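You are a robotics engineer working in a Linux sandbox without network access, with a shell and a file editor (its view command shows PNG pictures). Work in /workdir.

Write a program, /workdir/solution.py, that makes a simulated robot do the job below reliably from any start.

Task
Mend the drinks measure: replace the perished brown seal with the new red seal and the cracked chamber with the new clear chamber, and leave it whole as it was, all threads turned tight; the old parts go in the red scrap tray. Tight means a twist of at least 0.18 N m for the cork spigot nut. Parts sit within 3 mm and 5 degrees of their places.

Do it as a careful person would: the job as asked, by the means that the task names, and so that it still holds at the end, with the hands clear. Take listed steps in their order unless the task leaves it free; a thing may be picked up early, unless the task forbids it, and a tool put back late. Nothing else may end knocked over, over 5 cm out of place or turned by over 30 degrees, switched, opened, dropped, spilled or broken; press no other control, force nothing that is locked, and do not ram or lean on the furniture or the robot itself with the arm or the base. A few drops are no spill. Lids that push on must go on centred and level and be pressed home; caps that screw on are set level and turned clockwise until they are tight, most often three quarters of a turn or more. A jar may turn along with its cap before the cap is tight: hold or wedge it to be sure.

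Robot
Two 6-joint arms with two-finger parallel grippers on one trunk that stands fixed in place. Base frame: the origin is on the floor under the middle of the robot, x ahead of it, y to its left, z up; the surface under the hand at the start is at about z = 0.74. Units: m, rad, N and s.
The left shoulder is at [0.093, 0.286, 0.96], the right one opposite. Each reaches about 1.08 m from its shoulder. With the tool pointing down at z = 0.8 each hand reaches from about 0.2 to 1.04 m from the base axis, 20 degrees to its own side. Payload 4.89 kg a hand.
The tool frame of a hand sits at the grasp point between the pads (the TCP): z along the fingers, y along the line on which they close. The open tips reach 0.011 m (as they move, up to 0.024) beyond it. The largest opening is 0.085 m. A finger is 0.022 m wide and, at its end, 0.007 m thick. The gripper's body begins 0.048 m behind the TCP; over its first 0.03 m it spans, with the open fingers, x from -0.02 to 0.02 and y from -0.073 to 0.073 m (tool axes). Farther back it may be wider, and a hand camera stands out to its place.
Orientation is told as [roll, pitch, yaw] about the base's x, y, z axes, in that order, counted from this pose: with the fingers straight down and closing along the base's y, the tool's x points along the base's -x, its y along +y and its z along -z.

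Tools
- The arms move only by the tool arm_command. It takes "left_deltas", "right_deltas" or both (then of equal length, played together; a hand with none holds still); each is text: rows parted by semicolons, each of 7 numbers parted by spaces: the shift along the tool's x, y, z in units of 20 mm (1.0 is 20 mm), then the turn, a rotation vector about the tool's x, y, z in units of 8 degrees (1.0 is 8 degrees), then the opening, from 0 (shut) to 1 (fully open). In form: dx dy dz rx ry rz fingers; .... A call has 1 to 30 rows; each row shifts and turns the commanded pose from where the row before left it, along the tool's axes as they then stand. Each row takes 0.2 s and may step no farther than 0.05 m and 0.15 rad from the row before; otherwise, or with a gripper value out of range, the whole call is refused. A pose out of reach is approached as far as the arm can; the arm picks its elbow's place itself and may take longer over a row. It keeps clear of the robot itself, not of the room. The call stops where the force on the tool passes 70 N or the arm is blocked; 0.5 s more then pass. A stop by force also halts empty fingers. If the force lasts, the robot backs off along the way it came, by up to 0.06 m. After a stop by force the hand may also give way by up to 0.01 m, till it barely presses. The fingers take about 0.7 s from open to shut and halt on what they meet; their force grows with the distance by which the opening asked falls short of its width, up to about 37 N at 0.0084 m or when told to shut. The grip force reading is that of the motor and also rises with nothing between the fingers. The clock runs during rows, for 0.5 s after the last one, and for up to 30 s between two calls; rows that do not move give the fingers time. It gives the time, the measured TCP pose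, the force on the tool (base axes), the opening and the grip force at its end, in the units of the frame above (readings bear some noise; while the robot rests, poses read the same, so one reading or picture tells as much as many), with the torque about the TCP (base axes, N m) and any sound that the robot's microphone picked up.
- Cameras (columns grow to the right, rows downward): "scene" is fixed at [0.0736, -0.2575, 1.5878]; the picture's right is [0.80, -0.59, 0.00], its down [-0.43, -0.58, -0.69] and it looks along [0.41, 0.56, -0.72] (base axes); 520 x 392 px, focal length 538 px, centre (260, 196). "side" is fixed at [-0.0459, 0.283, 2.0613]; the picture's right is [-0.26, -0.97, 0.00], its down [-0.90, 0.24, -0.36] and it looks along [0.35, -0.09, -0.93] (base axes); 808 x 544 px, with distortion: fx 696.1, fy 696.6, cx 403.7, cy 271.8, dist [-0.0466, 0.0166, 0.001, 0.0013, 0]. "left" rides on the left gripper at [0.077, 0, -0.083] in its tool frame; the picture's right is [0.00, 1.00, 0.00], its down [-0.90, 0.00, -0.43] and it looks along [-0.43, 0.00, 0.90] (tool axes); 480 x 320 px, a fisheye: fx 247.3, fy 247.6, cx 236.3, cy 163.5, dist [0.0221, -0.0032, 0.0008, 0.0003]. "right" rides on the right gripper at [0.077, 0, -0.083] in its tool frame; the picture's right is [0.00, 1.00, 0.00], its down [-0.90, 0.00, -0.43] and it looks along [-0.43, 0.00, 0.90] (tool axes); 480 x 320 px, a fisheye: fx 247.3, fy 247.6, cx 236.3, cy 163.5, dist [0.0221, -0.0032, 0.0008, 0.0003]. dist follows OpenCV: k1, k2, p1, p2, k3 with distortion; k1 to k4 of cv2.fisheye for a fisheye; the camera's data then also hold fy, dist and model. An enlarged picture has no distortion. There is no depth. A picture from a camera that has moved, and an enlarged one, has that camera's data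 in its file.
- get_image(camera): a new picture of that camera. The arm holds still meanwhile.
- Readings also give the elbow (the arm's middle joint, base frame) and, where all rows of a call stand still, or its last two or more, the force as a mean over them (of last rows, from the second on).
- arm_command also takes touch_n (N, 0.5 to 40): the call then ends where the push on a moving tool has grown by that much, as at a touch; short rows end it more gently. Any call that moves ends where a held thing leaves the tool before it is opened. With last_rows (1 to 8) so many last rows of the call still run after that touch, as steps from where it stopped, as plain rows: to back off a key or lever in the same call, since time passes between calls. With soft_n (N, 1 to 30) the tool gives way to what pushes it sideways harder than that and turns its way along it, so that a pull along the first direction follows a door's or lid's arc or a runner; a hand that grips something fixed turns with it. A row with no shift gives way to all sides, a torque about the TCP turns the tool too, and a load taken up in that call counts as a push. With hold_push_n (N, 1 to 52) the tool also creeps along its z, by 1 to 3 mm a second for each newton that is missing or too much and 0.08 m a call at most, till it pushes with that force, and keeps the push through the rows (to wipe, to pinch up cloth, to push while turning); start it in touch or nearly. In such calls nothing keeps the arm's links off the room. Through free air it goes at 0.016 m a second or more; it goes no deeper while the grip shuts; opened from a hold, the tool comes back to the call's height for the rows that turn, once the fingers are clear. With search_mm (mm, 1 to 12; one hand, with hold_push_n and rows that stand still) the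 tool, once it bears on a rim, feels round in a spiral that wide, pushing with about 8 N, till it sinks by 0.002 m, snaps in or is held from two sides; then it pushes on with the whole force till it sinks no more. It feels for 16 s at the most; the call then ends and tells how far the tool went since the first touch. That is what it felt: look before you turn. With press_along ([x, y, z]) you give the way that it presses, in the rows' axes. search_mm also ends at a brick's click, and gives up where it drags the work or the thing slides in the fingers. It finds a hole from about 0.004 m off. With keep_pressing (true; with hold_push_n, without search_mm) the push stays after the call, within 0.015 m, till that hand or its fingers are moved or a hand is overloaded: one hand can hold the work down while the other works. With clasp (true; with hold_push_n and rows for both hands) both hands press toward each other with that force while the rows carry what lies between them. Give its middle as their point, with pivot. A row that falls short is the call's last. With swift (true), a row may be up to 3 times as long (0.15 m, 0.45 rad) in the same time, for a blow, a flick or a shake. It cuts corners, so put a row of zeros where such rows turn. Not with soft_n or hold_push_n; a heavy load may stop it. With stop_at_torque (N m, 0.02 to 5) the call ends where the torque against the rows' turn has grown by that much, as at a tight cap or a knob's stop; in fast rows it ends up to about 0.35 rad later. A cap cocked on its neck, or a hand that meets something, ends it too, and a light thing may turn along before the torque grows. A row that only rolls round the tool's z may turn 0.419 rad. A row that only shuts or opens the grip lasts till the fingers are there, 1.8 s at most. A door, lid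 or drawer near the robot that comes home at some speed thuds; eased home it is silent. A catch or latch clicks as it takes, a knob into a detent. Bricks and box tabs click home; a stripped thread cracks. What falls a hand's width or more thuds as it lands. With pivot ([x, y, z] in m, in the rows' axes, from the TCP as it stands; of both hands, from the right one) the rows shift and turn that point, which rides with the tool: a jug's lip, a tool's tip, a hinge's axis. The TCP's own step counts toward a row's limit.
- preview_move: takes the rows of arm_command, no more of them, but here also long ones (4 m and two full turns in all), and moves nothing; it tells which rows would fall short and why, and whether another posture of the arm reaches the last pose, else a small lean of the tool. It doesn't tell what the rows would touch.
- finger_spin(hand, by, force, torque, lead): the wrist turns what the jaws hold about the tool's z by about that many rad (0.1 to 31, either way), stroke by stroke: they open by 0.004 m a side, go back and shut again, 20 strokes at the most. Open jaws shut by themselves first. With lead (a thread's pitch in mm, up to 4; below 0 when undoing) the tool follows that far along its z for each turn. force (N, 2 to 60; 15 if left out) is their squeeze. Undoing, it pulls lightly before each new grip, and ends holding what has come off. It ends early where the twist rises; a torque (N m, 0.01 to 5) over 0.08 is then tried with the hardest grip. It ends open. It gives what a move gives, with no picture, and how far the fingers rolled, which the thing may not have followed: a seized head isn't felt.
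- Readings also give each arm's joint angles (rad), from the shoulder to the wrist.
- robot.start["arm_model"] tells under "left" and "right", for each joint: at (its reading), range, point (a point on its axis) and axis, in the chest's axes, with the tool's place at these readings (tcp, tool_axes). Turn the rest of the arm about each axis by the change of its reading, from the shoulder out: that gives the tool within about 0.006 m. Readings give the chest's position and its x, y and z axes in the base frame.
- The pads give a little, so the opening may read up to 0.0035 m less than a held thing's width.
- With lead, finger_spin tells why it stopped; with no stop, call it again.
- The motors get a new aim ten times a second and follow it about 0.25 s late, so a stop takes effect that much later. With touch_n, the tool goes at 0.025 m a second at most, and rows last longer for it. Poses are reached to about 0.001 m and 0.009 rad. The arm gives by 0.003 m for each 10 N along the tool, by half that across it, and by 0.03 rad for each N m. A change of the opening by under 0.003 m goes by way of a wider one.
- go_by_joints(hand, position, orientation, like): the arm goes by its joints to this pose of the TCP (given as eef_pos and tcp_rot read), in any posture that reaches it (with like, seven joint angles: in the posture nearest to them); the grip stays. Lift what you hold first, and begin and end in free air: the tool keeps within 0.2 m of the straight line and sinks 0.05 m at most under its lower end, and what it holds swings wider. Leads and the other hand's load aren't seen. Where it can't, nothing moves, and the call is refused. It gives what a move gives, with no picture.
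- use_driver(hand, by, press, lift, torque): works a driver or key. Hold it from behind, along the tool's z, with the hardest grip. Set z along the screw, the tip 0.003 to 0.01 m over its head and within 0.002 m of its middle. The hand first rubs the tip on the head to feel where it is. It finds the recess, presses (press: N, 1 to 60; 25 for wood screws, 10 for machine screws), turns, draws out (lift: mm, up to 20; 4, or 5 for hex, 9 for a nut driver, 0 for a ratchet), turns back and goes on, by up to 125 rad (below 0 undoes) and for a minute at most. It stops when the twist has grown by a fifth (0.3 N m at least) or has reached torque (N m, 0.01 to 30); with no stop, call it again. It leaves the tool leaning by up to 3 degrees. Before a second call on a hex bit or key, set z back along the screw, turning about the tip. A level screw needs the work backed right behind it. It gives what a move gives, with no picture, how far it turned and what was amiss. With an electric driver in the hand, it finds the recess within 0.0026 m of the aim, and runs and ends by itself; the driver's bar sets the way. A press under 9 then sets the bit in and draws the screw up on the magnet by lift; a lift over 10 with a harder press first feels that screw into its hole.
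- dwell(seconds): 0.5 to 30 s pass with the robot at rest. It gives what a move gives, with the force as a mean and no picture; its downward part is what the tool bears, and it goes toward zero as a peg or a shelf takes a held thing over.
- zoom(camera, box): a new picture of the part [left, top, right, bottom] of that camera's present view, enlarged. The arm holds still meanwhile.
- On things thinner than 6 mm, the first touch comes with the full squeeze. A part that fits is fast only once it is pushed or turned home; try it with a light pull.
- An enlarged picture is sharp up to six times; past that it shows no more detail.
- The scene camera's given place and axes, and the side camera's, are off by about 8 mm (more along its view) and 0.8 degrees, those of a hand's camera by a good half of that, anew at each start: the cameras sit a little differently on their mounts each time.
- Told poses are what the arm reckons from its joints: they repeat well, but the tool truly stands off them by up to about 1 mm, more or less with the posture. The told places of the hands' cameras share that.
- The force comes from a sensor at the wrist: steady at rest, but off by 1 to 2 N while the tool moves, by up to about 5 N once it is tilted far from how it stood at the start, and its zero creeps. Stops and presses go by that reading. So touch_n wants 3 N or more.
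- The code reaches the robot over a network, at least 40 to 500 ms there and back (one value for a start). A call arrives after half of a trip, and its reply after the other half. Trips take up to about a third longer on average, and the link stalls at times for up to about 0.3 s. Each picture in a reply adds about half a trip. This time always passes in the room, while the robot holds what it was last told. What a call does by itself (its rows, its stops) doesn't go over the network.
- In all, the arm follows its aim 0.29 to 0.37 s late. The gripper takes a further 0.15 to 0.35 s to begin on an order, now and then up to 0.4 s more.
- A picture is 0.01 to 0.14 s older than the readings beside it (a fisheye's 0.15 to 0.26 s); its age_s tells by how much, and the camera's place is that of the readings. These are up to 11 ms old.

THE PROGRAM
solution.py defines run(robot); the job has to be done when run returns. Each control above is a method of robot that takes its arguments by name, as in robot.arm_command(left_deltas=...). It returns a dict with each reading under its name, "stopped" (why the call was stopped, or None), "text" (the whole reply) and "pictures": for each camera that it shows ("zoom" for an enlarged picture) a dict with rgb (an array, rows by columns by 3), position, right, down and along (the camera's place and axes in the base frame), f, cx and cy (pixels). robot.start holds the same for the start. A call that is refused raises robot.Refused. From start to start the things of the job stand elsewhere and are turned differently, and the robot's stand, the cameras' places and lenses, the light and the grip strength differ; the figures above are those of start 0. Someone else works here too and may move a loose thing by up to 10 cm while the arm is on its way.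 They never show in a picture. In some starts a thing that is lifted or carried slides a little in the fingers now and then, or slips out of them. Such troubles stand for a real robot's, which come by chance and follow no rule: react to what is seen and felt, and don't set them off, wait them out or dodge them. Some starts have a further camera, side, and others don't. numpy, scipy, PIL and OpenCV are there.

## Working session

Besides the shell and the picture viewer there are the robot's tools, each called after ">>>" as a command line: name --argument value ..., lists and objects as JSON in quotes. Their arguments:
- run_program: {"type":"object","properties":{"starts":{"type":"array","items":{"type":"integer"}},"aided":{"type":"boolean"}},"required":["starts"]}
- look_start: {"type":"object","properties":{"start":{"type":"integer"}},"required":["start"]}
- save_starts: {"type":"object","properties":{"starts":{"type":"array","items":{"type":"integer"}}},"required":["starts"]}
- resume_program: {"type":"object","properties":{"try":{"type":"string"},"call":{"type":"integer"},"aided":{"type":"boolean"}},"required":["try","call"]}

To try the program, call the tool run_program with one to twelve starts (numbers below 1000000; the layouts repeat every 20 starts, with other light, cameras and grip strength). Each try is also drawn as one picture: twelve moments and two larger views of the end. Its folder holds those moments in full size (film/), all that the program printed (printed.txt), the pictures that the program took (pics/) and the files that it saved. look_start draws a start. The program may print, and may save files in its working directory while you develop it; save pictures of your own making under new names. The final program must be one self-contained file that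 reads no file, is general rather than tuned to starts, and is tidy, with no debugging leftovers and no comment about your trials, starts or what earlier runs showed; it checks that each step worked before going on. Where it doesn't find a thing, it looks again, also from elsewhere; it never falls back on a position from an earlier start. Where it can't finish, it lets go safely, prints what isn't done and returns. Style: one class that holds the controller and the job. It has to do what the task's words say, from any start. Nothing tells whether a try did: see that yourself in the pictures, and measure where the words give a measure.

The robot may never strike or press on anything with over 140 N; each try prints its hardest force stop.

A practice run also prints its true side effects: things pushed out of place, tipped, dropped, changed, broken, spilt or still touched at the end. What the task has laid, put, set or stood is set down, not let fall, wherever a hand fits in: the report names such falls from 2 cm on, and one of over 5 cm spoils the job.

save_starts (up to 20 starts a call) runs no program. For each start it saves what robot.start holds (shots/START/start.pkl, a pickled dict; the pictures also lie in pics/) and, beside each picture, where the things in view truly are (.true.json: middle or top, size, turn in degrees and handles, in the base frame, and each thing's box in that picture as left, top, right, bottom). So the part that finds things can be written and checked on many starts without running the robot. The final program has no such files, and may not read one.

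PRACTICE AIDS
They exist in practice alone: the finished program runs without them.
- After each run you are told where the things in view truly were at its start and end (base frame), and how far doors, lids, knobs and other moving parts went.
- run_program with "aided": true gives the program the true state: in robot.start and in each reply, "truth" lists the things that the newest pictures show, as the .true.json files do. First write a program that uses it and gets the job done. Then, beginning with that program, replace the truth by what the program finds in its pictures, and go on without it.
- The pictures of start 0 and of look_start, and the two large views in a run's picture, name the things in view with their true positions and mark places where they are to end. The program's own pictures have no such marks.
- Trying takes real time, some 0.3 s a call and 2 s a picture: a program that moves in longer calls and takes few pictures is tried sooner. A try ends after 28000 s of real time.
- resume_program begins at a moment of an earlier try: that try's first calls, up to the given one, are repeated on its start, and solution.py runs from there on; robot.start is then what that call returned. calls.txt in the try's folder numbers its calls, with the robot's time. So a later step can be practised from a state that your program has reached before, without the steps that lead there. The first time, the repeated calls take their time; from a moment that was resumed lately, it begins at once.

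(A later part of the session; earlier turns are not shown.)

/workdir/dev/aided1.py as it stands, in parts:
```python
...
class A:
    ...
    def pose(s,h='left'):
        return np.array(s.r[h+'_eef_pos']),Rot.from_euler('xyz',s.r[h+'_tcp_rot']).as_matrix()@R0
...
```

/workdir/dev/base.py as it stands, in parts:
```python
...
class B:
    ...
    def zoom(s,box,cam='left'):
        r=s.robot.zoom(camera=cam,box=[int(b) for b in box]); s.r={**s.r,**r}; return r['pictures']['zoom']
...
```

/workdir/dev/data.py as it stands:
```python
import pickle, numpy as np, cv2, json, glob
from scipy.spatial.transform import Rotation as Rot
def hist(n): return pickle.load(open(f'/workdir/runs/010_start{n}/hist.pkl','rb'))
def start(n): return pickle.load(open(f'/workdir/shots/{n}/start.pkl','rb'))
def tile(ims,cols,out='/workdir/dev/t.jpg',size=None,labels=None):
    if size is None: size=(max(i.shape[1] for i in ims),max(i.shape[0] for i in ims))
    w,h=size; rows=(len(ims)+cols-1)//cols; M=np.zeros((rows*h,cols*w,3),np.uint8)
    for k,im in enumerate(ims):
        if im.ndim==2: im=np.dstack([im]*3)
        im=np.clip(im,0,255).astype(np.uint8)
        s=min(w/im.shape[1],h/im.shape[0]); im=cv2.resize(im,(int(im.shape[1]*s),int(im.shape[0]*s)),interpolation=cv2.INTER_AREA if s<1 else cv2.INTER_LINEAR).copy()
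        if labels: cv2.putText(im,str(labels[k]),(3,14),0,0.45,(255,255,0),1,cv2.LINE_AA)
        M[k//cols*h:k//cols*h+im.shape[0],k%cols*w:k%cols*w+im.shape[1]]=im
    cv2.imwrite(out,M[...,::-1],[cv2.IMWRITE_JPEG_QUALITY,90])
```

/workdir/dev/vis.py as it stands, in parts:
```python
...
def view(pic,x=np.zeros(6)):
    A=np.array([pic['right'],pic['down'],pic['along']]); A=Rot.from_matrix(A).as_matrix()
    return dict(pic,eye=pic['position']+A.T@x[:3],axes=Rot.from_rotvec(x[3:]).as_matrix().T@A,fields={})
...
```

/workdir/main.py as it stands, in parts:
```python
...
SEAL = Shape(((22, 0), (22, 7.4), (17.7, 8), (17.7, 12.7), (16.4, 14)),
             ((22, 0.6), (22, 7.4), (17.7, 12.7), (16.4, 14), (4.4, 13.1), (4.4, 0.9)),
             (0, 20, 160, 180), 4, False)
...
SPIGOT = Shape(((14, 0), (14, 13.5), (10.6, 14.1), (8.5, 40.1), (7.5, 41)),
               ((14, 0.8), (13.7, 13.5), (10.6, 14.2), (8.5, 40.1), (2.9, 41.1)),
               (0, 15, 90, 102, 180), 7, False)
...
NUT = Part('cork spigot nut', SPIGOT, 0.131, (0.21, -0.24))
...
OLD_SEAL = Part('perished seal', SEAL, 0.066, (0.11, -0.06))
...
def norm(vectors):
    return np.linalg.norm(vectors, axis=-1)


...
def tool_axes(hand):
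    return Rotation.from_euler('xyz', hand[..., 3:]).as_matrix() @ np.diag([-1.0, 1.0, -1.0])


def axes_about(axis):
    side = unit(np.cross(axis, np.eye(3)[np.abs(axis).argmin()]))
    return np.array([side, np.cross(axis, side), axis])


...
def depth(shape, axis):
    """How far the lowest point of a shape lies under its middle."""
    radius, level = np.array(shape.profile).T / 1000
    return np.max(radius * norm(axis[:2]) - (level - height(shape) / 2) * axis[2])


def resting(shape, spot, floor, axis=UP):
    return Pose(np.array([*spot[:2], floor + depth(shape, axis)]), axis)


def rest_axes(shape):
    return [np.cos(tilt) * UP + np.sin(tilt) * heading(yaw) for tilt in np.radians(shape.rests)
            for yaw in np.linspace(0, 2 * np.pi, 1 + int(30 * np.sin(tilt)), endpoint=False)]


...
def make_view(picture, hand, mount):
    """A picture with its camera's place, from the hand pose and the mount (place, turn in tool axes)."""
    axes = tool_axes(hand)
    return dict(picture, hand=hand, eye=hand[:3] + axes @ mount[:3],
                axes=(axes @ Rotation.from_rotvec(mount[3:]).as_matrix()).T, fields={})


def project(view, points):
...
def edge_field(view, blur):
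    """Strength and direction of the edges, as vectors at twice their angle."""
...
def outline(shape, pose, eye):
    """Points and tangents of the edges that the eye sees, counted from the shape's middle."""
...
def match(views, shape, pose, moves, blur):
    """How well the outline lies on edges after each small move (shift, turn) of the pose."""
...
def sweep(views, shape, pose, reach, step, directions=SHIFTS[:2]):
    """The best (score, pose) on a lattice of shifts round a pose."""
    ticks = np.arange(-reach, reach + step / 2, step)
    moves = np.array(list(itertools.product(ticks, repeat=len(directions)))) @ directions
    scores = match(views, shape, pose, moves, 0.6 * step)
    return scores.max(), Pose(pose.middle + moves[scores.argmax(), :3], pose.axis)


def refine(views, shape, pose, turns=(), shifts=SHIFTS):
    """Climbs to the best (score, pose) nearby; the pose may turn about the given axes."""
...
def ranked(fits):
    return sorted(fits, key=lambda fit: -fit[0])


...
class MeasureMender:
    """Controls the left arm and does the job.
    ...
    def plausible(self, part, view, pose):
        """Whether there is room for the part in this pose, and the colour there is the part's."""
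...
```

>>> run_program --starts '[1,2,4,5,6,8]' --aided true

```text
start 1: the program ran to its end; ended at 591 s after 300 calls; force stops 0; side effects: dm seal old was dropped, not set down; picture: runs/016_start1/film.png
truly, at the start (base frame, m): new red seal middle [0.351, 0.174, 0.747], turned 116.0 degrees; new clear chamber middle [0.506, 0.022, 0.764], turned -51.0 degrees; chrome chamber top middle [0.452, 0.21, 0.863], turned -90.0 degrees; cork spigot nut middle [0.452, 0.21, 0.891], turned -90.0 degrees; perished brown seal middle [0.452, 0.21, 0.813], turned -90.0 degrees; cracked chamber middle [0.452, 0.21, 0.838], turned -90.0 degrees; red scrap tray top [0.464, 0.418, 0.744], turned -77.0 degrees; red scrap tray middle [0.464, 0.418, 0.752], turned -77.0 degrees; black thumb nut middle [0.402, -0.05, 0.747], turned -90.0 degrees; yellow cup peg middle [0.302, -0.063, 0.774], turned -90.0 degrees; black thumb nut middle [0.402, -0.102, 0.747], turned -90.0 degrees; yellow cup peg middle [0.302, -0.095, 0.774], turned -90.0 degrees; blue trolley deck middle [0.507, -0.13, 0.752], turned -93.0 degrees; yellow cup peg middle [0.302, -0.127, 0.774], turned -90.0 degrees; black thumb nut middle [0.402, -0.154, 0.747], turned -90.0 degrees; measure leaflet middle [0.737, 0.184, 0.873], turned -84.0 degrees
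truly, at the end (base frame, m): new red seal middle [0.35, 0.174, 0.747], turned 116.0 degrees; new clear chamber middle [0.506, 0.022, 0.764], turned -51.0 degrees; chrome chamber top middle [0.388, 0.098, 0.747], turned -90.0 degrees; cork spigot nut middle [0.426, 0.323, 0.76], turned -1.0 degrees; perished brown seal middle [0.359, 0.21, 0.751], turned -81.0 degrees; cracked chamber middle [0.491, 0.427, 0.768], turned -76.0 degrees; red scrap tray top [0.464, 0.418, 0.744], turned -77.0 degrees; trolley leaflet middle [0.716, -0.345, 0.873], turned -90.0 degrees; black axle plate middle [0.422, -0.345, 0.768], turned -90.0 degrees; yellow cup peg middle [0.302, -0.063, 0.774], turned -90.0 degrees; red scrap tray middle [0.464, 0.418, 0.752], turned -77.0 degrees; black thumb nut middle [0.402, -0.206, 0.747], turned -90.0 degrees; black thumb nut middle [0.402, -0.05, 0.747], turned -90.0 degrees; black thumb nut middle [0.402, -0.154, 0.747], turned -90.0 degrees; yellow cup peg middle [0.302, -0.095, 0.774], turned -90.0 degrees; blue trolley deck middle [0.507, -0.13, 0.752], turned -93.0 degrees
perished seal: DEV plate
perished seal: it is no longer between the fingers
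perished seal: it is no longer between the fingers
perished seal: it is no longer between the fingers
perished seal: it is no longer between the fingers
perished seal: it is no longer between the fingers
perished seal: it is no longer between the fingers
perished seal: it is no longer between the fingers
Stopped: the perished seal could not be moved. Not done: scrap the perished seal; fit the new seal; fit the new chamber; fit the chrome top; screw the nut tight; check the scrap tray.
sim 590.4 real 900 cpu 28

start 2: the program ran to its end; ended at 419 s after 199 calls; force stops 0; side effects: none; picture: runs/016_start2/film.png
truly, at the start (base frame, m): new red seal middle [0.44, 0.203, 0.747], turned -16.0 degrees; new clear chamber middle [0.527, 0.131, 0.764], turned 61.0 degrees; chrome chamber top middle [0.552, 0.26, 0.863], turned -90.0 degrees; cork spigot nut middle [0.552, 0.26, 0.891], turned -90.0 degrees; perished brown seal middle [0.552, 0.26, 0.813], turned -90.0 degrees; cracked chamber middle [0.552, 0.26, 0.838], turned -90.0 degrees; red scrap tray top [0.516, 0.471, 0.744], turned -66.0 degrees; yellow cup peg middle [0.402, -0.013, 0.774], turned -90.0 degrees; yellow cup peg middle [0.402, -0.045, 0.774], turned -90.0 degrees; yellow cup peg middle [0.402, -0.077, 0.774], turned -90.0 degrees; black thumb nut middle [0.502, 0.0, 0.747], turned -90.0 degrees; black thumb nut middle [0.502, -0.052, 0.747], turned -90.0 degrees; small wooden peg block middle [0.402, -0.045, 0.747], turned -90.0 degrees; black thumb nut middle [0.502, -0.104, 0.747], turned -90.0 degrees; red scrap tray middle [0.516, 0.471, 0.752], turned -66.0 degrees; blue trolley deck middle [0.607, -0.08, 0.752], turned -93.0 degrees
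truly, at the end (base frame, m): new red seal middle [0.44, 0.203, 0.747], turned -16.0 degrees; new clear chamber middle [0.527, 0.131, 0.764], turned 61.0 degrees; chrome chamber top middle [0.552, 0.26, 0.864], turned -90.0 degrees; cork spigot nut middle [0.448, 0.278, 0.752], turned 60.0 degrees; perished brown seal middle [0.552, 0.26, 0.813], turned -90.0 degrees; cracked chamber middle [0.552, 0.26, 0.838], turned -90.0 degrees; red scrap tray top [0.516, 0.471, 0.744], turned -66.0 degrees; yellow cup peg middle [0.402, -0.013, 0.774], turned -90.0 degrees; yellow cup peg middle [0.402, -0.045, 0.774], turned -90.0 degrees; yellow cup peg middle [0.402, -0.077, 0.774], turned -90.0 degrees; small wooden peg block middle [0.402, -0.045, 0.747], turned -90.0 degrees; black thumb nut middle [0.502, 0.0, 0.747], turned -90.0 degrees; black thumb nut middle [0.502, -0.052, 0.747], turned -90.0 degrees; black thumb nut middle [0.502, -0.104, 0.747], turned -90.0 degrees; cork cup pad middle [0.402, -0.17, 0.748], turned -90.0 degrees; black thumb nut middle [0.502, -0.156, 0.747], turned -90.0 degrees
cork spigot nut: DEV topple
Stopped: the cork spigot nut is nowhere to be seen. Not done: take off the nut; take off the chrome top; scrap the cracked chamber; scrap the perished seal; fit the new seal; fit the new chamber; fit the chrome top; screw the nut tight; check the scrap tray.
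sim 418.9 real 764 cpu 146

start 4: the program ran to its end; ended at 502 s after 250 calls; force stops 0; side effects: none; picture: runs/016_start4/film.png
truly, at the start (base frame, m): new red seal middle [0.326, 0.158, 0.747], turned -62.0 degrees; new clear chamber middle [0.445, 0.027, 0.764], turned -134.0 degrees; chrome chamber top middle [0.452, 0.16, 0.863], turned -90.0 degrees; cork spigot nut middle [0.452, 0.16, 0.891], turned -90.0 degrees; perished brown seal middle [0.452, 0.16, 0.813], turned -90.0 degrees; cracked chamber middle [0.452, 0.16, 0.838], turned -90.0 degrees; red scrap tray top [0.419, 0.351, 0.744], turned -70.0 degrees; red scrap tray middle [0.419, 0.351, 0.752], turned -70.0 degrees; measure leaflet middle [0.711, 0.138, 0.873], turned -88.0 degrees; black thumb nut middle [0.402, -0.1, 0.747], turned -90.0 degrees; yellow cup peg middle [0.302, -0.113, 0.774], turned -90.0 degrees; black thumb nut middle [0.402, -0.152, 0.747], turned -90.0 degrees; yellow cup peg middle [0.302, -0.145, 0.774], turned -90.0 degrees; blue trolley deck middle [0.507, -0.18, 0.752], turned -93.0 degrees; yellow cup peg middle [0.302, -0.177, 0.774], turned -90.0 degrees; black thumb nut middle [0.402, -0.204, 0.747], turned -90.0 degrees
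truly, at the end (base frame, m): new red seal middle [0.326, 0.158, 0.747], turned -62.0 degrees; new clear chamber middle [0.445, 0.027, 0.764], turned -134.0 degrees; chrome chamber top middle [0.311, 0.245, 0.747], turned -90.0 degrees; cork spigot nut middle [0.362, 0.083, 0.76], turned 19.0 degrees; perished brown seal middle [0.452, 0.16, 0.813], turned -90.0 degrees; cracked chamber middle [0.446, 0.361, 0.768], turned -70.0 degrees; red scrap tray top [0.419, 0.351, 0.744], turned -70.0 degrees; red scrap tray middle [0.419, 0.351, 0.752], turned -70.0 degrees; black thumb nut middle [0.402, -0.256, 0.747], turned -90.0 degrees; blue trolley deck middle [0.507, -0.18, 0.752], turned -93.0 degrees; black thumb nut middle [0.402, -0.204, 0.747], turned -90.0 degrees; black axle plate middle [0.422, -0.395, 0.768], turned -90.0 degrees; trolley leaflet middle [0.716, -0.395, 0.873], turned -90.0 degrees; yellow cup peg middle [0.302, -0.177, 0.774], turned -90.0 degrees; black thumb nut middle [0.402, -0.152, 0.747], turned -90.0 degrees; cork cup pad middle [0.302, -0.27, 0.748], turned -90.0 degrees
Stopped: the perished seal is nowhere to be seen. Not done: scrap the perished seal; fit the new seal; fit the new chamber; fit the chrome top; screw the nut tight; check the scrap tray.
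sim 501.6 real 850 cpu 83

start 5: the program ran to its end; ended at 707 s after 411 calls; force stops 0; side effects: none; picture: runs/016_start5/film.png
truly, at the start (base frame, m): new red seal middle [0.486, 0.057, 0.747], turned 144.0 degrees; new clear chamber middle [0.624, 0.132, 0.764], turned -144.0 degrees; chrome chamber top middle [0.552, 0.21, 0.863], turned -90.0 degrees; cork spigot nut middle [0.552, 0.21, 0.891], turned -90.0 degrees; perished brown seal middle [0.552, 0.21, 0.813], turned -90.0 degrees; cracked chamber middle [0.552, 0.21, 0.838], turned -90.0 degrees; red scrap tray top [0.522, 0.381, 0.744], turned -101.0 degrees; yellow cup peg middle [0.402, -0.063, 0.774], turned -90.0 degrees; yellow cup peg middle [0.402, -0.095, 0.774], turned -90.0 degrees; yellow cup peg middle [0.402, -0.127, 0.774], turned -90.0 degrees; red scrap tray middle [0.522, 0.381, 0.752], turned -101.0 degrees; black thumb nut middle [0.502, -0.05, 0.747], turned -90.0 degrees; black thumb nut middle [0.502, -0.102, 0.747], turned -90.0 degrees; small wooden peg block middle [0.402, -0.095, 0.747], turned -90.0 degrees; black thumb nut middle [0.502, -0.154, 0.747], turned -90.0 degrees; blue trolley deck middle [0.607, -0.13, 0.752], turned -93.0 degrees
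truly, at the end (base frame, m): new red seal middle [0.551, 0.21, 0.813], turned 145.0 degrees; new clear chamber middle [0.551, 0.21, 0.838], turned -133.0 degrees; chrome chamber top middle [0.551, 0.21, 0.863], turned -79.0 degrees; cork spigot nut middle [0.552, 0.21, 0.891], turned 109.0 degrees; perished brown seal middle [0.552, 0.377, 0.751], turned -100.0 degrees; cracked chamber middle [0.495, 0.387, 0.768], turned -144.0 degrees; red scrap tray top [0.522, 0.381, 0.744], turned -101.0 degrees; red scrap tray middle [0.522, 0.381, 0.752], turned -101.0 degrees; measure leaflet middle [0.77, 0.21, 0.873], turned -90.0 degrees; black axle plate middle [0.522, -0.345, 0.768], turned -90.0 degrees; black thumb nut middle [0.502, -0.206, 0.747], turned -90.0 degrees; cork cup pad middle [0.402, -0.22, 0.748], turned -90.0 degrees; yellow cup peg middle [0.402, -0.127, 0.774], turned -90.0 degrees; black thumb nut middle [0.502, -0.154, 0.747], turned -90.0 degrees; yellow cup peg middle [0.402, -0.095, 0.774], turned -90.0 degrees; yellow cup peg middle [0.402, -0.063, 0.774], turned -90.0 degrees
cracked chamber: DEV drop
chrome top: DEV flip
chrome top: it needs a fresh grip
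The measure is mended.
sim 706.5 real 1170 cpu 27

start 6: the program ran to its end; ended at 420 s after 196 calls; force stops 0; side effects: none; picture: runs/016_start6/film.png
truly, at the start (base frame, m): new red seal middle [0.356, 0.2, 0.747], turned -159.0 degrees; new clear chamber middle [0.331, 0.301, 0.764], turned 23.0 degrees; chrome chamber top middle [0.452, 0.26, 0.863], turned -90.0 degrees; cork spigot nut middle [0.452, 0.26, 0.891], turned -90.0 degrees; perished brown seal middle [0.452, 0.26, 0.813], turned -90.0 degrees; cracked chamber middle [0.452, 0.26, 0.838], turned -90.0 degrees; red scrap tray top [0.387, 0.432, 0.744], turned -71.0 degrees; yellow cup peg middle [0.302, -0.013, 0.774], turned -90.0 degrees; yellow cup peg middle [0.302, -0.045, 0.774], turned -90.0 degrees; yellow cup peg middle [0.302, -0.077, 0.774], turned -90.0 degrees; black thumb nut middle [0.402, 0.0, 0.747], turned -90.0 degrees; red scrap tray middle [0.387, 0.432, 0.752], turned -71.0 degrees; black thumb nut middle [0.402, -0.052, 0.747], turned -90.0 degrees; small wooden peg block middle [0.302, -0.045, 0.747], turned -90.0 degrees; black thumb nut middle [0.402, -0.104, 0.747], turned -90.0 degrees; blue trolley deck middle [0.507, -0.08, 0.752], turned -93.0 degrees
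truly, at the end (base frame, m): new red seal middle [0.356, 0.2, 0.747], turned -159.0 degrees; new clear chamber middle [0.331, 0.301, 0.764], turned 23.0 degrees; chrome chamber top middle [0.452, 0.26, 0.863], turned -90.0 degrees; cork spigot nut middle [0.421, 0.253, 0.756], turned -51.0 degrees; perished brown seal middle [0.452, 0.26, 0.813], turned -90.0 degrees; cracked chamber middle [0.452, 0.26, 0.838], turned -90.0 degrees; red scrap tray top [0.387, 0.432, 0.744], turned -71.0 degrees; red scrap tray middle [0.387, 0.432, 0.752], turned -71.0 degrees; black axle plate middle [0.422, -0.295, 0.768], turned -90.0 degrees; measure leaflet middle [0.749, 0.284, 0.873], turned -81.0 degrees; black thumb nut middle [0.402, -0.156, 0.747], turned -90.0 degrees; cork cup pad middle [0.302, -0.17, 0.748], turned -90.0 degrees; black thumb nut middle [0.402, 0.0, 0.747], turned -90.0 degrees; yellow cup peg middle [0.302, -0.013, 0.774], turned -90.0 degrees; yellow cup peg middle [0.302, -0.077, 0.774], turned -90.0 degrees; black thumb nut middle [0.402, -0.104, 0.747], turned -90.0 degrees
cork spigot nut: DEV drop
Stopped: the cork spigot nut is nowhere to be seen. Not done: take off the nut; take off the chrome top; scrap the cracked chamber; scrap the perished seal; fit the new seal; fit the new chamber; fit the chrome top; screw the nut tight; check the scrap tray.
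sim 420.3 real 786 cpu 146

start 8: the program ran to its end; ended at 338 s after 221 calls; force stops 0; side effects: dm lid is still touched; picture: runs/016_start8/film.png
truly, at the start (base frame, m): new red seal middle [0.611, 0.113, 0.747], turned 69.0 degrees; new clear chamber middle [0.468, 0.164, 0.764], turned -34.0 degrees; chrome chamber top middle [0.552, 0.26, 0.863], turned -90.0 degrees; cork spigot nut middle [0.552, 0.26, 0.891], turned -90.0 degrees; perished brown seal middle [0.552, 0.26, 0.813], turned -90.0 degrees; cracked chamber middle [0.552, 0.26, 0.838], turned -90.0 degrees; red scrap tray top [0.478, 0.431, 0.744], turned -96.0 degrees; red scrap tray middle [0.478, 0.431, 0.752], turned -96.0 degrees; yellow cup peg middle [0.402, -0.013, 0.774], turned -90.0 degrees; yellow cup peg middle [0.402, -0.045, 0.774], turned -90.0 degrees; yellow cup peg middle [0.402, -0.077, 0.774], turned -90.0 degrees; black thumb nut middle [0.502, 0.0, 0.747], turned -90.0 degrees; black thumb nut middle [0.502, -0.052, 0.747], turned -90.0 degrees; small wooden peg block middle [0.402, -0.045, 0.747], turned -90.0 degrees; black thumb nut middle [0.502, -0.104, 0.747], turned -90.0 degrees; blue trolley deck middle [0.607, -0.08, 0.752], turned -93.0 degrees
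truly, at the end (base frame, m): new red seal middle [0.611, 0.113, 0.747], turned 69.0 degrees; new clear chamber middle [0.468, 0.164, 0.764], turned -34.0 degrees; chrome chamber top middle [0.392, 0.208, 0.755], turned -80.0 degrees; cork spigot nut middle [0.451, 0.261, 0.76], turned 33.0 degrees; perished brown seal middle [0.552, 0.26, 0.813], turned -91.0 degrees; cracked chamber middle [0.553, 0.26, 0.838], turned -92.0 degrees; red scrap tray top [0.478, 0.431, 0.744], turned -96.0 degrees; yellow cup peg middle [0.402, -0.013, 0.774], turned -90.0 degrees; black thumb nut middle [0.502, 0.0, 0.747], turned -90.0 degrees; red scrap tray middle [0.478, 0.431, 0.752], turned -96.0 degrees; yellow cup peg middle [0.402, -0.045, 0.774], turned -90.0 degrees; small wooden peg block middle [0.402, -0.045, 0.747], turned -90.0 degrees; black thumb nut middle [0.502, -0.052, 0.747], turned -90.0 degrees; yellow cup peg middle [0.402, -0.077, 0.774], turned -90.0 degrees; black thumb nut middle [0.502, -0.104, 0.747], turned -90.0 degrees; blue trolley deck middle [0.607, -0.08, 0.752], turned -93.0 degrees
chrome top: DEV plate
chrome top: it did not come to rest at the height expected
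chrome top: it did not come to rest at the height expected
chrome top: it did not come to rest at the height expected
chrome top: it did not come to rest at the height expected
chrome top: it did not come to rest at the height expected
chrome top: it did not come to rest at the height expected
chrome top: it did not come to rest at the height expected
Stopped: the chrome top could not be moved. Not done: take off the chrome top; scrap the cracked chamber; scrap the perished seal; fit the new seal; fit the new chamber; fit the chrome top; screw the nut tight; check the scrap tray.
withdrawing: it did not come to rest at the height expected
withdrawing: it did not come to rest at the height expected
withdrawing: it did not come to rest at the height expected
sim 338.1 real 632 cpu 19
```

```bash
cd /workdir; show(){ echo "== $1"; awk "/$2/{p=1} p" runs/016_start$1/log.txt | grep -v -E "^t=[0-9]+ +move  " | cut -c1-200 | head -$3; }; show 4 "confirm perished" 12; show 1 "after plate" 16; show 2 "after topple" 14; show 6 "after drop" 10; show 8 "after plate" 16; show 5 "after flip" 22
```

```text
== 4
t=318 confirm perished seal [0.4521 0.1598 0.8121] -> None 0.42
t=324 inspect perished seal [0.4521 0.1598 0.8121] -> None 0.41
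t=329 cands perished seal [0.451 0.161 0.809]
t=342 inspect perished seal [0.4513 0.1605 0.8091] -> None 0.38
t=366 cands perished seal [0.452 0.159 0.809] [0.477 0.141 0.751] [ 0.302 -0.108  0.751]
t=402 inspect perished seal [0.4521 0.1594 0.8091] -> None 0.4
t=408 inspect perished seal [0.4773 0.1413 0.7513] -> None 0.09
t=417 inspect perished seal [ 0.302  -0.1083  0.7513] -> None 0.16
t=443 cands perished seal [0.452 0.16  0.809] [0.455 0.383 0.746] [0.437 0.384 0.751]
t=482 inspect perished seal [0.4522 0.1603 0.8091] -> None 0.37
t=489 inspect perished seal [0.4554 0.3832 0.7461] -> None 0.26
t=496 inspect perished seal [0.4367 0.3841 0.7513] -> None 0.32
== 1
   TRUTH after plate perished brown seal [0.359, 0.21, 0.751] tilt 165 yaw -81.0
t=379 tray Tray(middle=array([0.4625, 0.4175]), yaw=np.float64(0.20943951023931956))
t=384 confirm perished seal [0.4123 0.2083 0.7468] -> None 0.07
t=391 inspect perished seal [0.4123 0.2083 0.7468] -> None 0.07
t=397 cands perished seal [0.36  0.213 0.752] [0.51  0.449 0.752]
t=410 inspect perished seal [0.3597 0.2128 0.752 ] -> (array([0.3589, 0.2094, 0.7511]), array([-0.0339, -0.2622, -0.9644])) 0.69
   TRUTH find perished brown seal [0.359, 0.21, 0.751] tilt 165 yaw -81.0
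   FOUND Pose(middle=array([0.3589, 0.2094, 0.7511]), axis=array([-0.0339, -0.2622, -0.9644]))
t=410 choose [ 0.3572  0.2056  0.7674  0.     -0.3491  1.2   ] 168
t=424 confirm perished seal [0.3589 0.2094 0.7511] -> None 0.32
t=431 tray Tray(middle=array([0.4625, 0.4175]), yaw=np.float64(0.20943951023931956))
t=437 confirm perished seal [0.3589 0.2094 0.7511] -> [0.1 0.1 0. ] 0.72
   TRUTH find perished brown seal [0.359, 0.21, 0.751] tilt 165 yaw -81.0
   FOUND Pose(middle=array([0.359 , 0.2095, 0.7511]), axis=array([-0.0339, -0.2622, -0.9644]))
t=437 choose [ 0.3573  0.2057  0.7674  0.     -0.3491  1.2   ] 168
t=451 confirm perished seal [0.359  0.2095 0.7511] -> None 0.31
== 2
   TRUTH after topple cork spigot nut [0.448, 0.278, 0.752] tilt 102 yaw 60.0
t=227 confirm cork spigot nut [0.4501 0.285  0.76  ] -> None 0.22
t=232 inspect cork spigot nut [0.4501 0.285  0.76  ] -> None 0.18
t=237 cands cork spigot nut [0.442 0.27  0.76 ] [0.462 0.257 0.752]
t=254 inspect cork spigot nut [0.4418 0.27   0.76  ] -> None 0.18
t=261 inspect cork spigot nut [0.4624 0.2569 0.7519] -> None 0.18
t=284 cands cork spigot nut [0.446 0.275 0.754] [ 0.413 -0.001  0.76 ] [ 0.418 -0.047  0.754] [ 0.403 -0.075  0.754]
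t=322 inspect cork spigot nut [0.446  0.2754 0.7535] -> None 0.19
t=329 inspect cork spigot nut [ 0.4127 -0.0009  0.76  ] -> None 0.2
t=336 inspect cork spigot nut [ 0.418  -0.0467  0.7535] -> None 0.15
t=360 cands cork spigot nut [0.448 0.278 0.752] [ 0.383 -0.013  0.754] [0.404 0.003 0.754] [ 0.4   -0.086  0.76 ]
t=400 inspect cork spigot nut [0.4478 0.2775 0.7519] -> None 0.15
t=407 inspect cork spigot nut [ 0.3829 -0.0131  0.7535] -> None 0.14
t=414 inspect cork spigot nut [0.404  0.0026 0.7535] -> None 0.22
== 6
   TRUTH after drop cork spigot nut [0.421, 0.253, 0.756] tilt 83 yaw -51.0
t=223 confirm cork spigot nut [0.3729 0.2494 0.7603] -> None 0.04
t=229 inspect cork spigot nut [0.3729 0.2494 0.7603] -> None 0.07
t=234 cands cork spigot nut [0.404 0.253 0.76 ] [0.434 0.238 0.754] [0.422 0.26  0.754]
t=250 inspect cork spigot nut [0.4036 0.2527 0.7603] -> None 0.16
t=256 inspect cork spigot nut [0.4336 0.2379 0.7538] -> None 0.13
t=281 cands cork spigot nut [0.708 0.154 0.76 ] [0.732 0.163 0.752] [0.733 0.137 0.752] [ 0.329 -0.071  0.754]
t=320 inspect cork spigot nut [0.7082 0.1541 0.7603] -> None 0.24
t=327 inspect cork spigot nut [0.7321 0.1631 0.7522] -> None 0.09
t=334 inspect cork spigot nut [0.7328 0.1367 0.7522] -> None 0.06
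== 8
   TRUTH after plate chrome chamber top [0.522, 0.289, 0.753] tilt 0 yaw -102.0
t=234 confirm chrome top [0.5181 0.2813 0.747 ] -> None 0.7
t=239 inspect chrome top [0.5181 0.2813 0.747 ] -> (array([0.5223, 0.2896, 0.7534]), array([0., 0., 1.])) 0.7
   TRUTH find chrome chamber top [0.522, 0.289, 0.753] tilt 0 yaw -102.0
   FOUND Pose(middle=array([0.5223, 0.2896, 0.7534]), axis=array([0., 0., 1.]))
t=239 choose [ 0.5189  0.291   0.774   0.     -0.2618 -0.4   ] 576
t=251 confirm chrome top [0.5223 0.2896 0.7534] -> [ 0.5 -0.4  0. ] 0.63
t=256 picked chrome top [ 0.0014 -0.      0.0208] 0.63
t=256 hold chrome top [ 0.0014 -0.      0.0208] 15.1 0.3 0.0452
t=256 choose [ 0.3885  0.2075  0.7676  0.     -0.263   0.    ] 88
t=258 hold chrome top [ 0.0014 -0.      0.0208] 15.1 0.33 0.0452
t=263   move TOUCH [0.3885 0.2075 0.7736] err [-0.1  0.5  1.2 -5.  -1. ] [-0.2  0.4 -0.4]
t=265 hold chrome top [ 0.0014 -0.      0.0208] 15.1 0.32 0.0452
t=265 choose [ 0.3885  0.2075  0.7676  0.     -0.263   0.    ] 88
t=267 hold chrome top [ 0.0014 -0.      0.0208] 15.1 0.31 0.0452
t=271   move TOUCH [0.3885 0.2075 0.7736] err [ 0.4  0.1  1.4  5.  -1. ] [-0.6  0.5  0.2]
== 5
   TRUTH after flip chrome chamber top [0.398, 0.141, 0.747] tilt 180 yaw -139.0
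t=499 confirm chrome top [0.3977 0.1429 0.7467] -> None 0.68
t=504 inspect chrome top [0.3977 0.1429 0.7467] -> (array([0.3976, 0.1412, 0.7466]), array([ 0.,  0., -1.])) 0.7
   TRUTH find chrome chamber top [0.398, 0.141, 0.747] tilt 180 yaw -139.0
   FOUND Pose(middle=array([0.3976, 0.1412, 0.7466]), axis=array([ 0.,  0., -1.]))
t=504 choose [ 0.3918  0.1321  0.7642  0.     -0.8727  1.    ] 576
t=518 confirm chrome top [0.3976 0.1412 0.7466] -> [1.1 1.8 0. ] 0.52
t=522 picked chrome top [ 0.0073 -0.      0.0196] 0.52
t=522 hold chrome top [ 0.0072 -0.0002  0.0187] -130.1 0.47 0.0456
t=522 choose [ 0.4646  0.11    0.7609  0.      1.17   -1.6   ] 1056
t=529 hold chrome top [0.0065 0.     0.0197] -130.1 0.56 0.0456
t=535   move TOUCH [0.4644 0.1093 0.7539] err [ 0.5  0.3  7.7 -3.   1. ] [ 1.3 -2.3 -0.8]
t=543 confirm chrome top [0.4655 0.1303 0.7602] -> None 0.2
t=548 inspect chrome top [0.4655 0.1303 0.7602] -> (array([0.4636, 0.1134, 0.7473]), array([0., 0., 1.])) 0.73
   TRUTH find chrome chamber top [0.464, 0.113, 0.747] tilt 0 yaw -78.0
   FOUND Pose(middle=array([0.4636, 0.1134, 0.7473]), axis=array([0., 0., 1.]))
t=548 choose [0.4636 0.1134 0.7684 0.     0.     0.    ] 576
t=562 confirm chrome top [0.4636 0.1134 0.7473] -> [-0.2  0.1  0. ] 0.74
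t=566 picked chrome top [-0.     -0.      0.0207] 0.74
t=568 hold chrome top [-0.0005  0.0001  0.022 ] 0.0 0.66 0.0452
t=577   move TOUCH [0.5513 0.2098 0.8797] err [0.4 0.2 4.1 2.  2. ] [-0.1 -1.1  0.7]
t=584 inspect chrome top [0.5518 0.2099 0.8627] -> (array([0.5514, 0.21  , 0.8631]), array([0., 0., 1.])) 0.71
```

```bash
cd /workdir; cat > dev/picsat.py <<'EOF'
import sys, json, glob, re, cv2, numpy as np
sys.path.insert(0,'/workdir/dev')
from data import tile
def pics(run):
    times={}
    for l in open(f'/workdir/runs/{run}/calls.txt'):
        m=re.match(r'(\d+) ([\d.]+) s (\w+)',l)
        if m: times[int(m[1])]=(float(m[2]),m[3])
    out=[]
    for f in sorted(glob.glob(f'/workdir/runs/{run}/pics/*.png')):
        k=int(f.split('/')[-1].split('_')[0]); out.append((k,times.get(k,(0,''))[0],f))
    return out
def at(run,t0,t1): return [(k,t,f) for k,t,f in pics(run) if t0<=t<=t1]
if __name__=='__main__':
    ims=[];labs=[]
    for a in sys.argv[1:]:
        run,t0,t1=a.split(':')
        for k,t,f in at(run,float(t0),float(t1)):
            ims.append(cv2.imread(f)[...,::-1]); labs.append(f'{run[4:]} #{k} {t}')
    tile(ims,4,size=(380,380),labels=labs); print(labs)
EOF
python3 dev/picsat.py 016_start4:314:325 016_start1:423:425 016_start2:224:233 016_start6:243:251 016_start8:249:259; ls runs/016_start4/pics | head; cat runs/016_start4/pics/$(ls runs/016_start4/pics | grep zoom.json | head -1)
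```

```text
['start4 #175 318.4', 'start4 #178 324.0', 'start8 #150 251.2']
000_left.json
000_left.png
000_right.json
000_right.png
000_scene.json
000_scene.png
000_side.json
000_side.png
002_left.json
002_left.png
{"position": [0.3042, 0.3993, 1.1627], "right": [0.0005, 1.0, -0.0003], "down": [0.9017, -0.0003, 0.4324], "along": [0.4324, -0.0004, -0.9017], "f": 445.3, "cx": 239.2, "cy": 385.8, "age_s": 0.207}
```

View /workdir/dev/t.jpg

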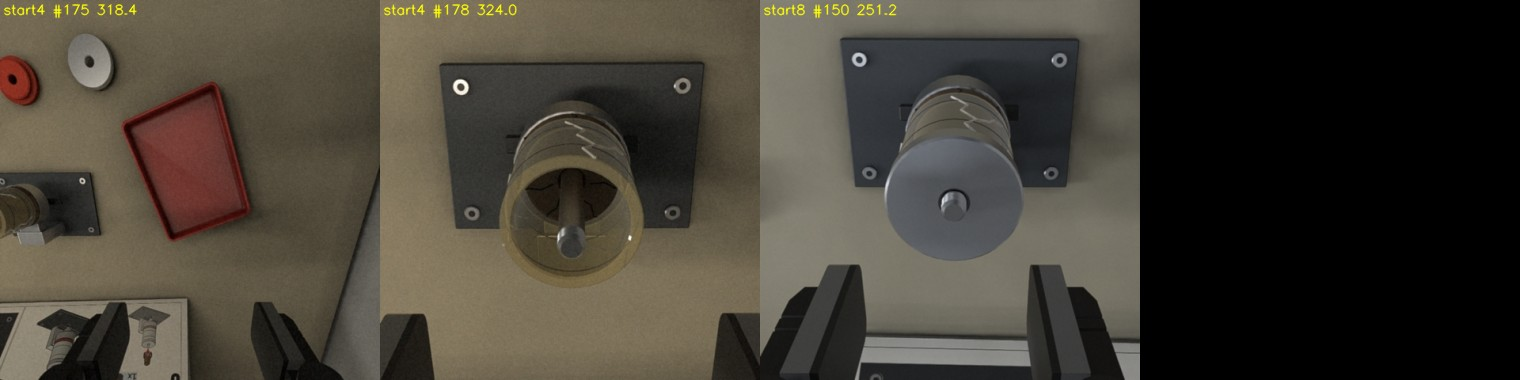

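```bash
cd /workdir; head -12 runs/016_start4/calls.txt; grep -c zoom runs/016_start4/calls.txt; ls runs/016_start4/pics | grep -c zoom.png; ls runs/016_start4/pics | grep zoom.png | tr '\n' ' '; echo; grep zoom runs/016_start4/calls.txt | awk '{printf "%s:%s ", $1, $2}'
```

```text
1 1.2 s dwell
2 1.4 s get_image
3 3.8 s arm_command
4 5.3 s arm_command
5 6.8 s arm_command
6 7.1 s zoom
7 9.3 s arm_command
8 9.6 s zoom
9 11.8 s arm_command
10 12.1 s zoom
11 14.4 s arm_command
12 14.7 s zoom
71
71
007_zoom.png 009_zoom.png 012_zoom.png 014_zoom.png 017_zoom.png 019_zoom.png 022_zoom.png 024_zoom.png 027_zoom.png 030_zoom.png 033_zoom.png 037_zoom.png 040_zoom.png 043_zoom.png 045_zoom.png 048_zoom.png 051_zoom.png 062_zoom.png 066_zoom.png 069_zoom.png 071_zoom.png 080_zoom.png 138_zoom.png 140_zoom.png 148_zoom.png 150_zoom.png 158_zoom.png 162_zoom.png 164_zoom.png 172_zoom.png 175_zoom.png 178_zoom.png 186_zoom.png 191_zoom.png 200_zoom.png 203_zoom.png 206_zoom.png 209_zoom.png 211_zoom.png 214_zoom.png 217_zoom.png 220_zoom.png 223_zoom.png 226_zoom.png 228_zoom.png 230_zoom.png 232_zoom.png 234_zoom.png 237_zoom.png 239_zoom.png 241_zoom.png 245_zoom.png 247_zoom.png 249_zoom.png 251_zoom.png 253_zoom.png 256_zoom.png 259_zoom.png 261_zoom.png 263_zoom.png 265_zoom.png 267_zoom.png 269_zoom.png 272_zoom.png 274_zoom.png 278_zoom.png 280_zoom.png 282_zoom.png 284_zoom.png 286_zoom.png 288_zoom.png 
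6:7.1 8:9.6 10:12.1 12:14.7 14:17.4 16:20.1 18:22.9 20:25.5 22:31.7 25:35.5 27:38.3 30:44.5 33:48.4 35:52.2 37:56.1 39:59.9 42:63.7 50:84.9 53:92.3 55:97.0 57:99.6 64:110.5 111:209.1 113:214.8 120:227.1 122:229.5 129:240.9 132:246.5 134:249.5 141:261.7 144:266.1 147:271.1 154:282.1 158:291.6 166:305.7 169:309.9 172:313.5 175:318.4 177:321.0 179:324.3 182:329.7 185:338.6 187:341.9 190:347.8 192:350.3 194:353.0 196:355.7 198:358.4 200:360.9 202:363.4 204:365.9 207:398.7 209:402.0 211:405.0 213:408.3 215:414.3 217:417.6 220:424.9 222:427.6 224:430.1 226:432.6 228:435.3 230:438.0 232:440.8 234:443.4 237:478.4 239:481.7 241:485.7 243:489.0 245:493.1 247:496.4 
```

```bash
cd /workdir; cat > dev/replay.py <<'EOF'
import sys, json, glob, re, cv2, pickle, numpy as np
sys.path.insert(0,'/workdir/dev'); sys.path.insert(0,'/workdir')
from data import tile, start
import main as M
from main import *
np.set_printoptions(precision=4, suppress=True, linewidth=200)
_s=start(0); _l=_s['pictures']['left']; _h=np.r_[_s['left_eef_pos'],_s['left_tcp_rot']]; _a=tool_axes(_h)
NOM_R=_a.T@np.transpose([_l[k] for k in ('right','down','along')]); NOM_P=np.array([0.077,0,-0.083])
def zooms(run):
    ts=[float(l.split()[1]) for l in open(f'/workdir/runs/{run}/calls.txt') if l.split()[-1]=='zoom']
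    fs=sorted(glob.glob(f'/workdir/runs/{run}/pics/*zoom.png'),key=lambda f:int(f.split('/')[-1].split('_')[0]))
    return list(zip(ts,fs))
def state(run): return pickle.load(open(f'/workdir/runs/{run}/state.pkl','rb'))
def load(run,f):
    j=json.load(open(f[:-4]+'.json')); j['rgb']=cv2.imread(f)[...,::-1].copy()
    ax=np.transpose([j[k] for k in ('right','down','along')])@NOM_R.T
    hand=np.r_[np.array(j['position'])-ax@NOM_P, Rotation.from_matrix(ax@np.diag([-1.,1,-1])).as_euler('xyz')]
    return make_view(j,hand,state(run)['mount'])
def views(run,t0,t1): return [dict(load(run,f),t=t) for t,f in zooms(run) if t0<=t<=t1]
def mender(run):
    m=MeasureMender.__new__(MeasureMender); m.__dict__.update(state(run)); m.places={}; m.held=None; m.blocked=[]; return m
def draw(view,shape=None,pose=None,gain=1.0):
    im=np.clip(view['rgb']*gain,0,255).astype(np.uint8).copy()
    if shape:
        for p in project(view,pose.middle+outline(shape,pose,view['eye'])[0]): cv2.circle(im,(int(p[0]*8),int(p[1]*8)),8,(0,255,0),-1,cv2.LINE_AA,3)
    return im
if __name__=='__main__':
    ims=[];labs=[]
    for a in sys.argv[1:]:
        run,t0,t1=a.split(':')
        for v in views(run,float(t0),float(t1)): ims.append(v['rgb']); labs.append(f'{run[4:]} {v["t"]}')
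    tile(ims,4,size=(380,380),labels=labs); print(labs)
EOF
python3 dev/replay.py 016_start4:314:325 016_start1:423:425 016_start2:224:233 016_start6:243:251 016_start8:249:259
```

```text
['start4 318.4', 'start4 321.0', 'start4 324.3', 'start1 424.7', 'start2 227.0', 'start2 229.5', 'start2 232.6', 'start6 246.8', 'start6 250.1', 'start8 251.2', 'start8 255.8', 'start8 258.2']
```

View /workdir/dev/t.jpg

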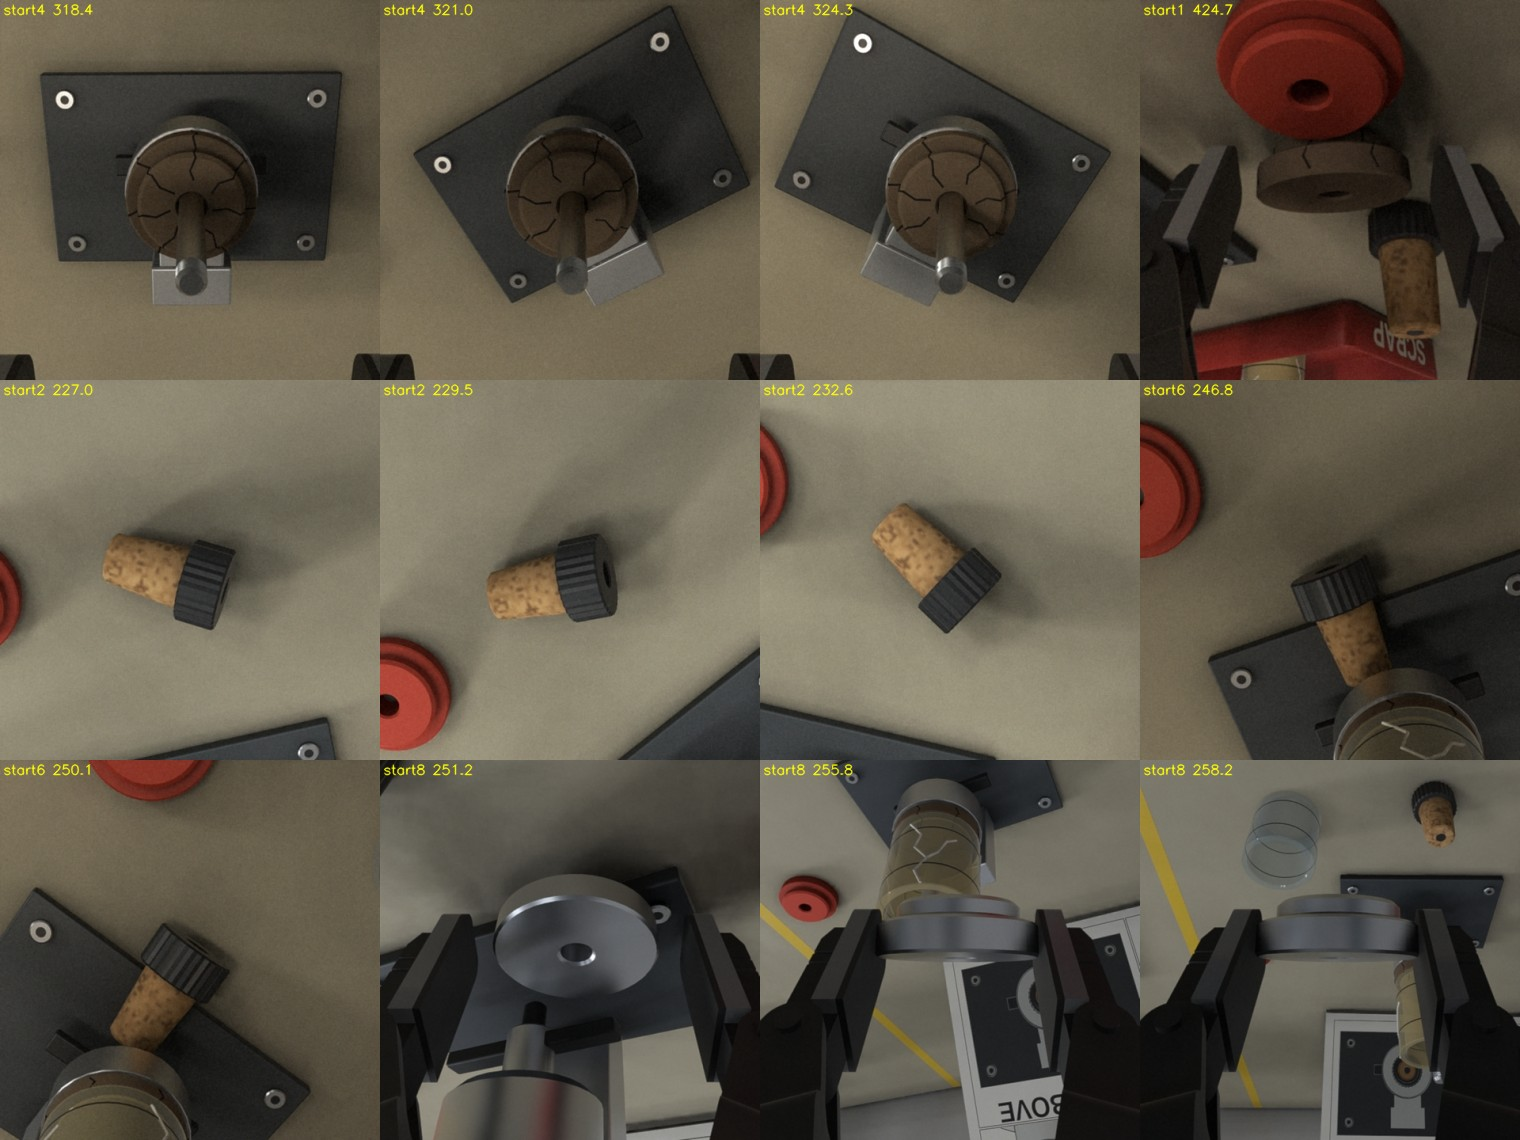

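```bash
cd /workdir; cat > dev/r1.py <<'EOF'
from replay import *
import time
def insp(run,t0,t1,part,guess):
    m=mender(run); vs=views(run,t0,t1); shape=part.shape; t=time.time()
    floor = guess.middle[2] - depth(shape, guess.axis)
    rough = ranked(sweep(vs, shape, resting(shape, guess.middle, floor, axis), 0.021, 0.003) for axis in rest_axes(shape))
    print(run,len(vs),'rough',[(round(float(s),2),p.middle.round(3),p.axis.round(2)) for s,p in rough[:4]])
    out=[]
    for _,pose in rough[:3]:
        s,p=refine(vs,shape,pose,axes_about(pose.axis)[:2]); print('  ',round(float(s),2),p,m.plausible(part,vs[0],p)); out.append((s,p))
    s,p=ranked(out)[0]; print(time.time()-t)
    return [draw(v,shape,p,1.3) for v in vs]
ims=insp('016_start2',229,233,NUT,resting(SPIGOT,[0.4501,0.285],0.7395))
ims+=insp('016_start6',243,251,NUT,resting(SPIGOT,[0.4036,0.2527],0.7398))
ims+=insp('016_start4',320,325,OLD_SEAL,resting(SEAL,[0.4521,0.1598],0.7391+0.066))
v=views('016_start4',318,319)[0]; ims.append(norm(edge_field(v,1.0))*300); ims.append(norm(edge_field(views('016_start2',229,230)[0],1.0))*300)
print([i.shape for i in ims])
tile(ims,4,size=(400,400))
EOF
cd dev; python3 r1.py
```

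```text
016_start2 2 rough [(0.6, array([0.441, 0.273, 0.763]), array([-0.18,  0.18,  0.97])), (0.59, array([0.432, 0.291, 0.752]), array([-0.89,  0.4 , -0.21])), (0.59, array([0.441, 0.27 , 0.76 ]), array([ 0.,  0., -1.])), (0.52, array([0.447, 0.294, 0.763]), array([-0.26,  0.  ,  0.97]))]
   0.27 Pose(middle=array([0.44  , 0.273 , 0.7608]), axis=array([-0.2127,  0.0961,  0.9724])) True
   0.27 Pose(middle=array([0.4305, 0.2886, 0.7552]), axis=array([-0.8604,  0.4175, -0.2924])) True
   0.28 Pose(middle=array([0.4451, 0.2673, 0.744 ]), axis=array([ 0.1614, -0.1628, -0.9734])) False
0.5443828105926514
016_start6 2 rough [(0.55, array([0.407, 0.253, 0.763]), array([-0.26,  0.  ,  0.97])), (0.53, array([0.407, 0.253, 0.763]), array([-0.18, -0.18,  0.97])), (0.43, array([0.407, 0.256, 0.763]), array([-0.18,  0.18,  0.97])), (0.42, array([0.407, 0.253, 0.76 ]), array([ 0.,  0., -1.]))]
   0.25 Pose(middle=array([0.4076, 0.2522, 0.7548]), axis=array([-0.1962, -0.1138,  0.9739])) False
   0.24 Pose(middle=array([0.4066, 0.2541, 0.7586]), axis=array([-0.2354, -0.2339,  0.9433])) False
   0.27 Pose(middle=array([0.4082, 0.2521, 0.7517]), axis=array([-0.1909, -0.1279,  0.9732])) False
0.6653292179107666
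016_start4 2 rough [(0.87, array([0.452, 0.16 , 0.812]), array([ 0.,  0., -1.])), (0.75, array([0.452, 0.16 , 0.817]), array([ 0.14,  0.31, -0.94])), (0.74, array([0.452, 0.16 , 0.817]), array([ 0.29,  0.18, -0.94])), (0.72, array([0.452, 0.157, 0.817]), array([ 0.29, -0.18, -0.94]))]
   0.57 Pose(middle=array([0.454 , 0.1591, 0.8045]), axis=array([ 0.2045, -0.0037, -0.9789])) False
   0.57 Pose(middle=array([0.454 , 0.1591, 0.8045]), axis=array([ 0.2134, -0.0085, -0.9769])) False
   0.57 Pose(middle=array([0.454 , 0.1591, 0.8045]), axis=array([ 0.2135, -0.0086, -0.9769])) False
0.46317243576049805
[(480, 480, 3), (480, 480, 3), (480, 480, 3), (480, 480, 3), (480, 480, 3), (480, 480, 3), (480, 480), (480, 480)]
```

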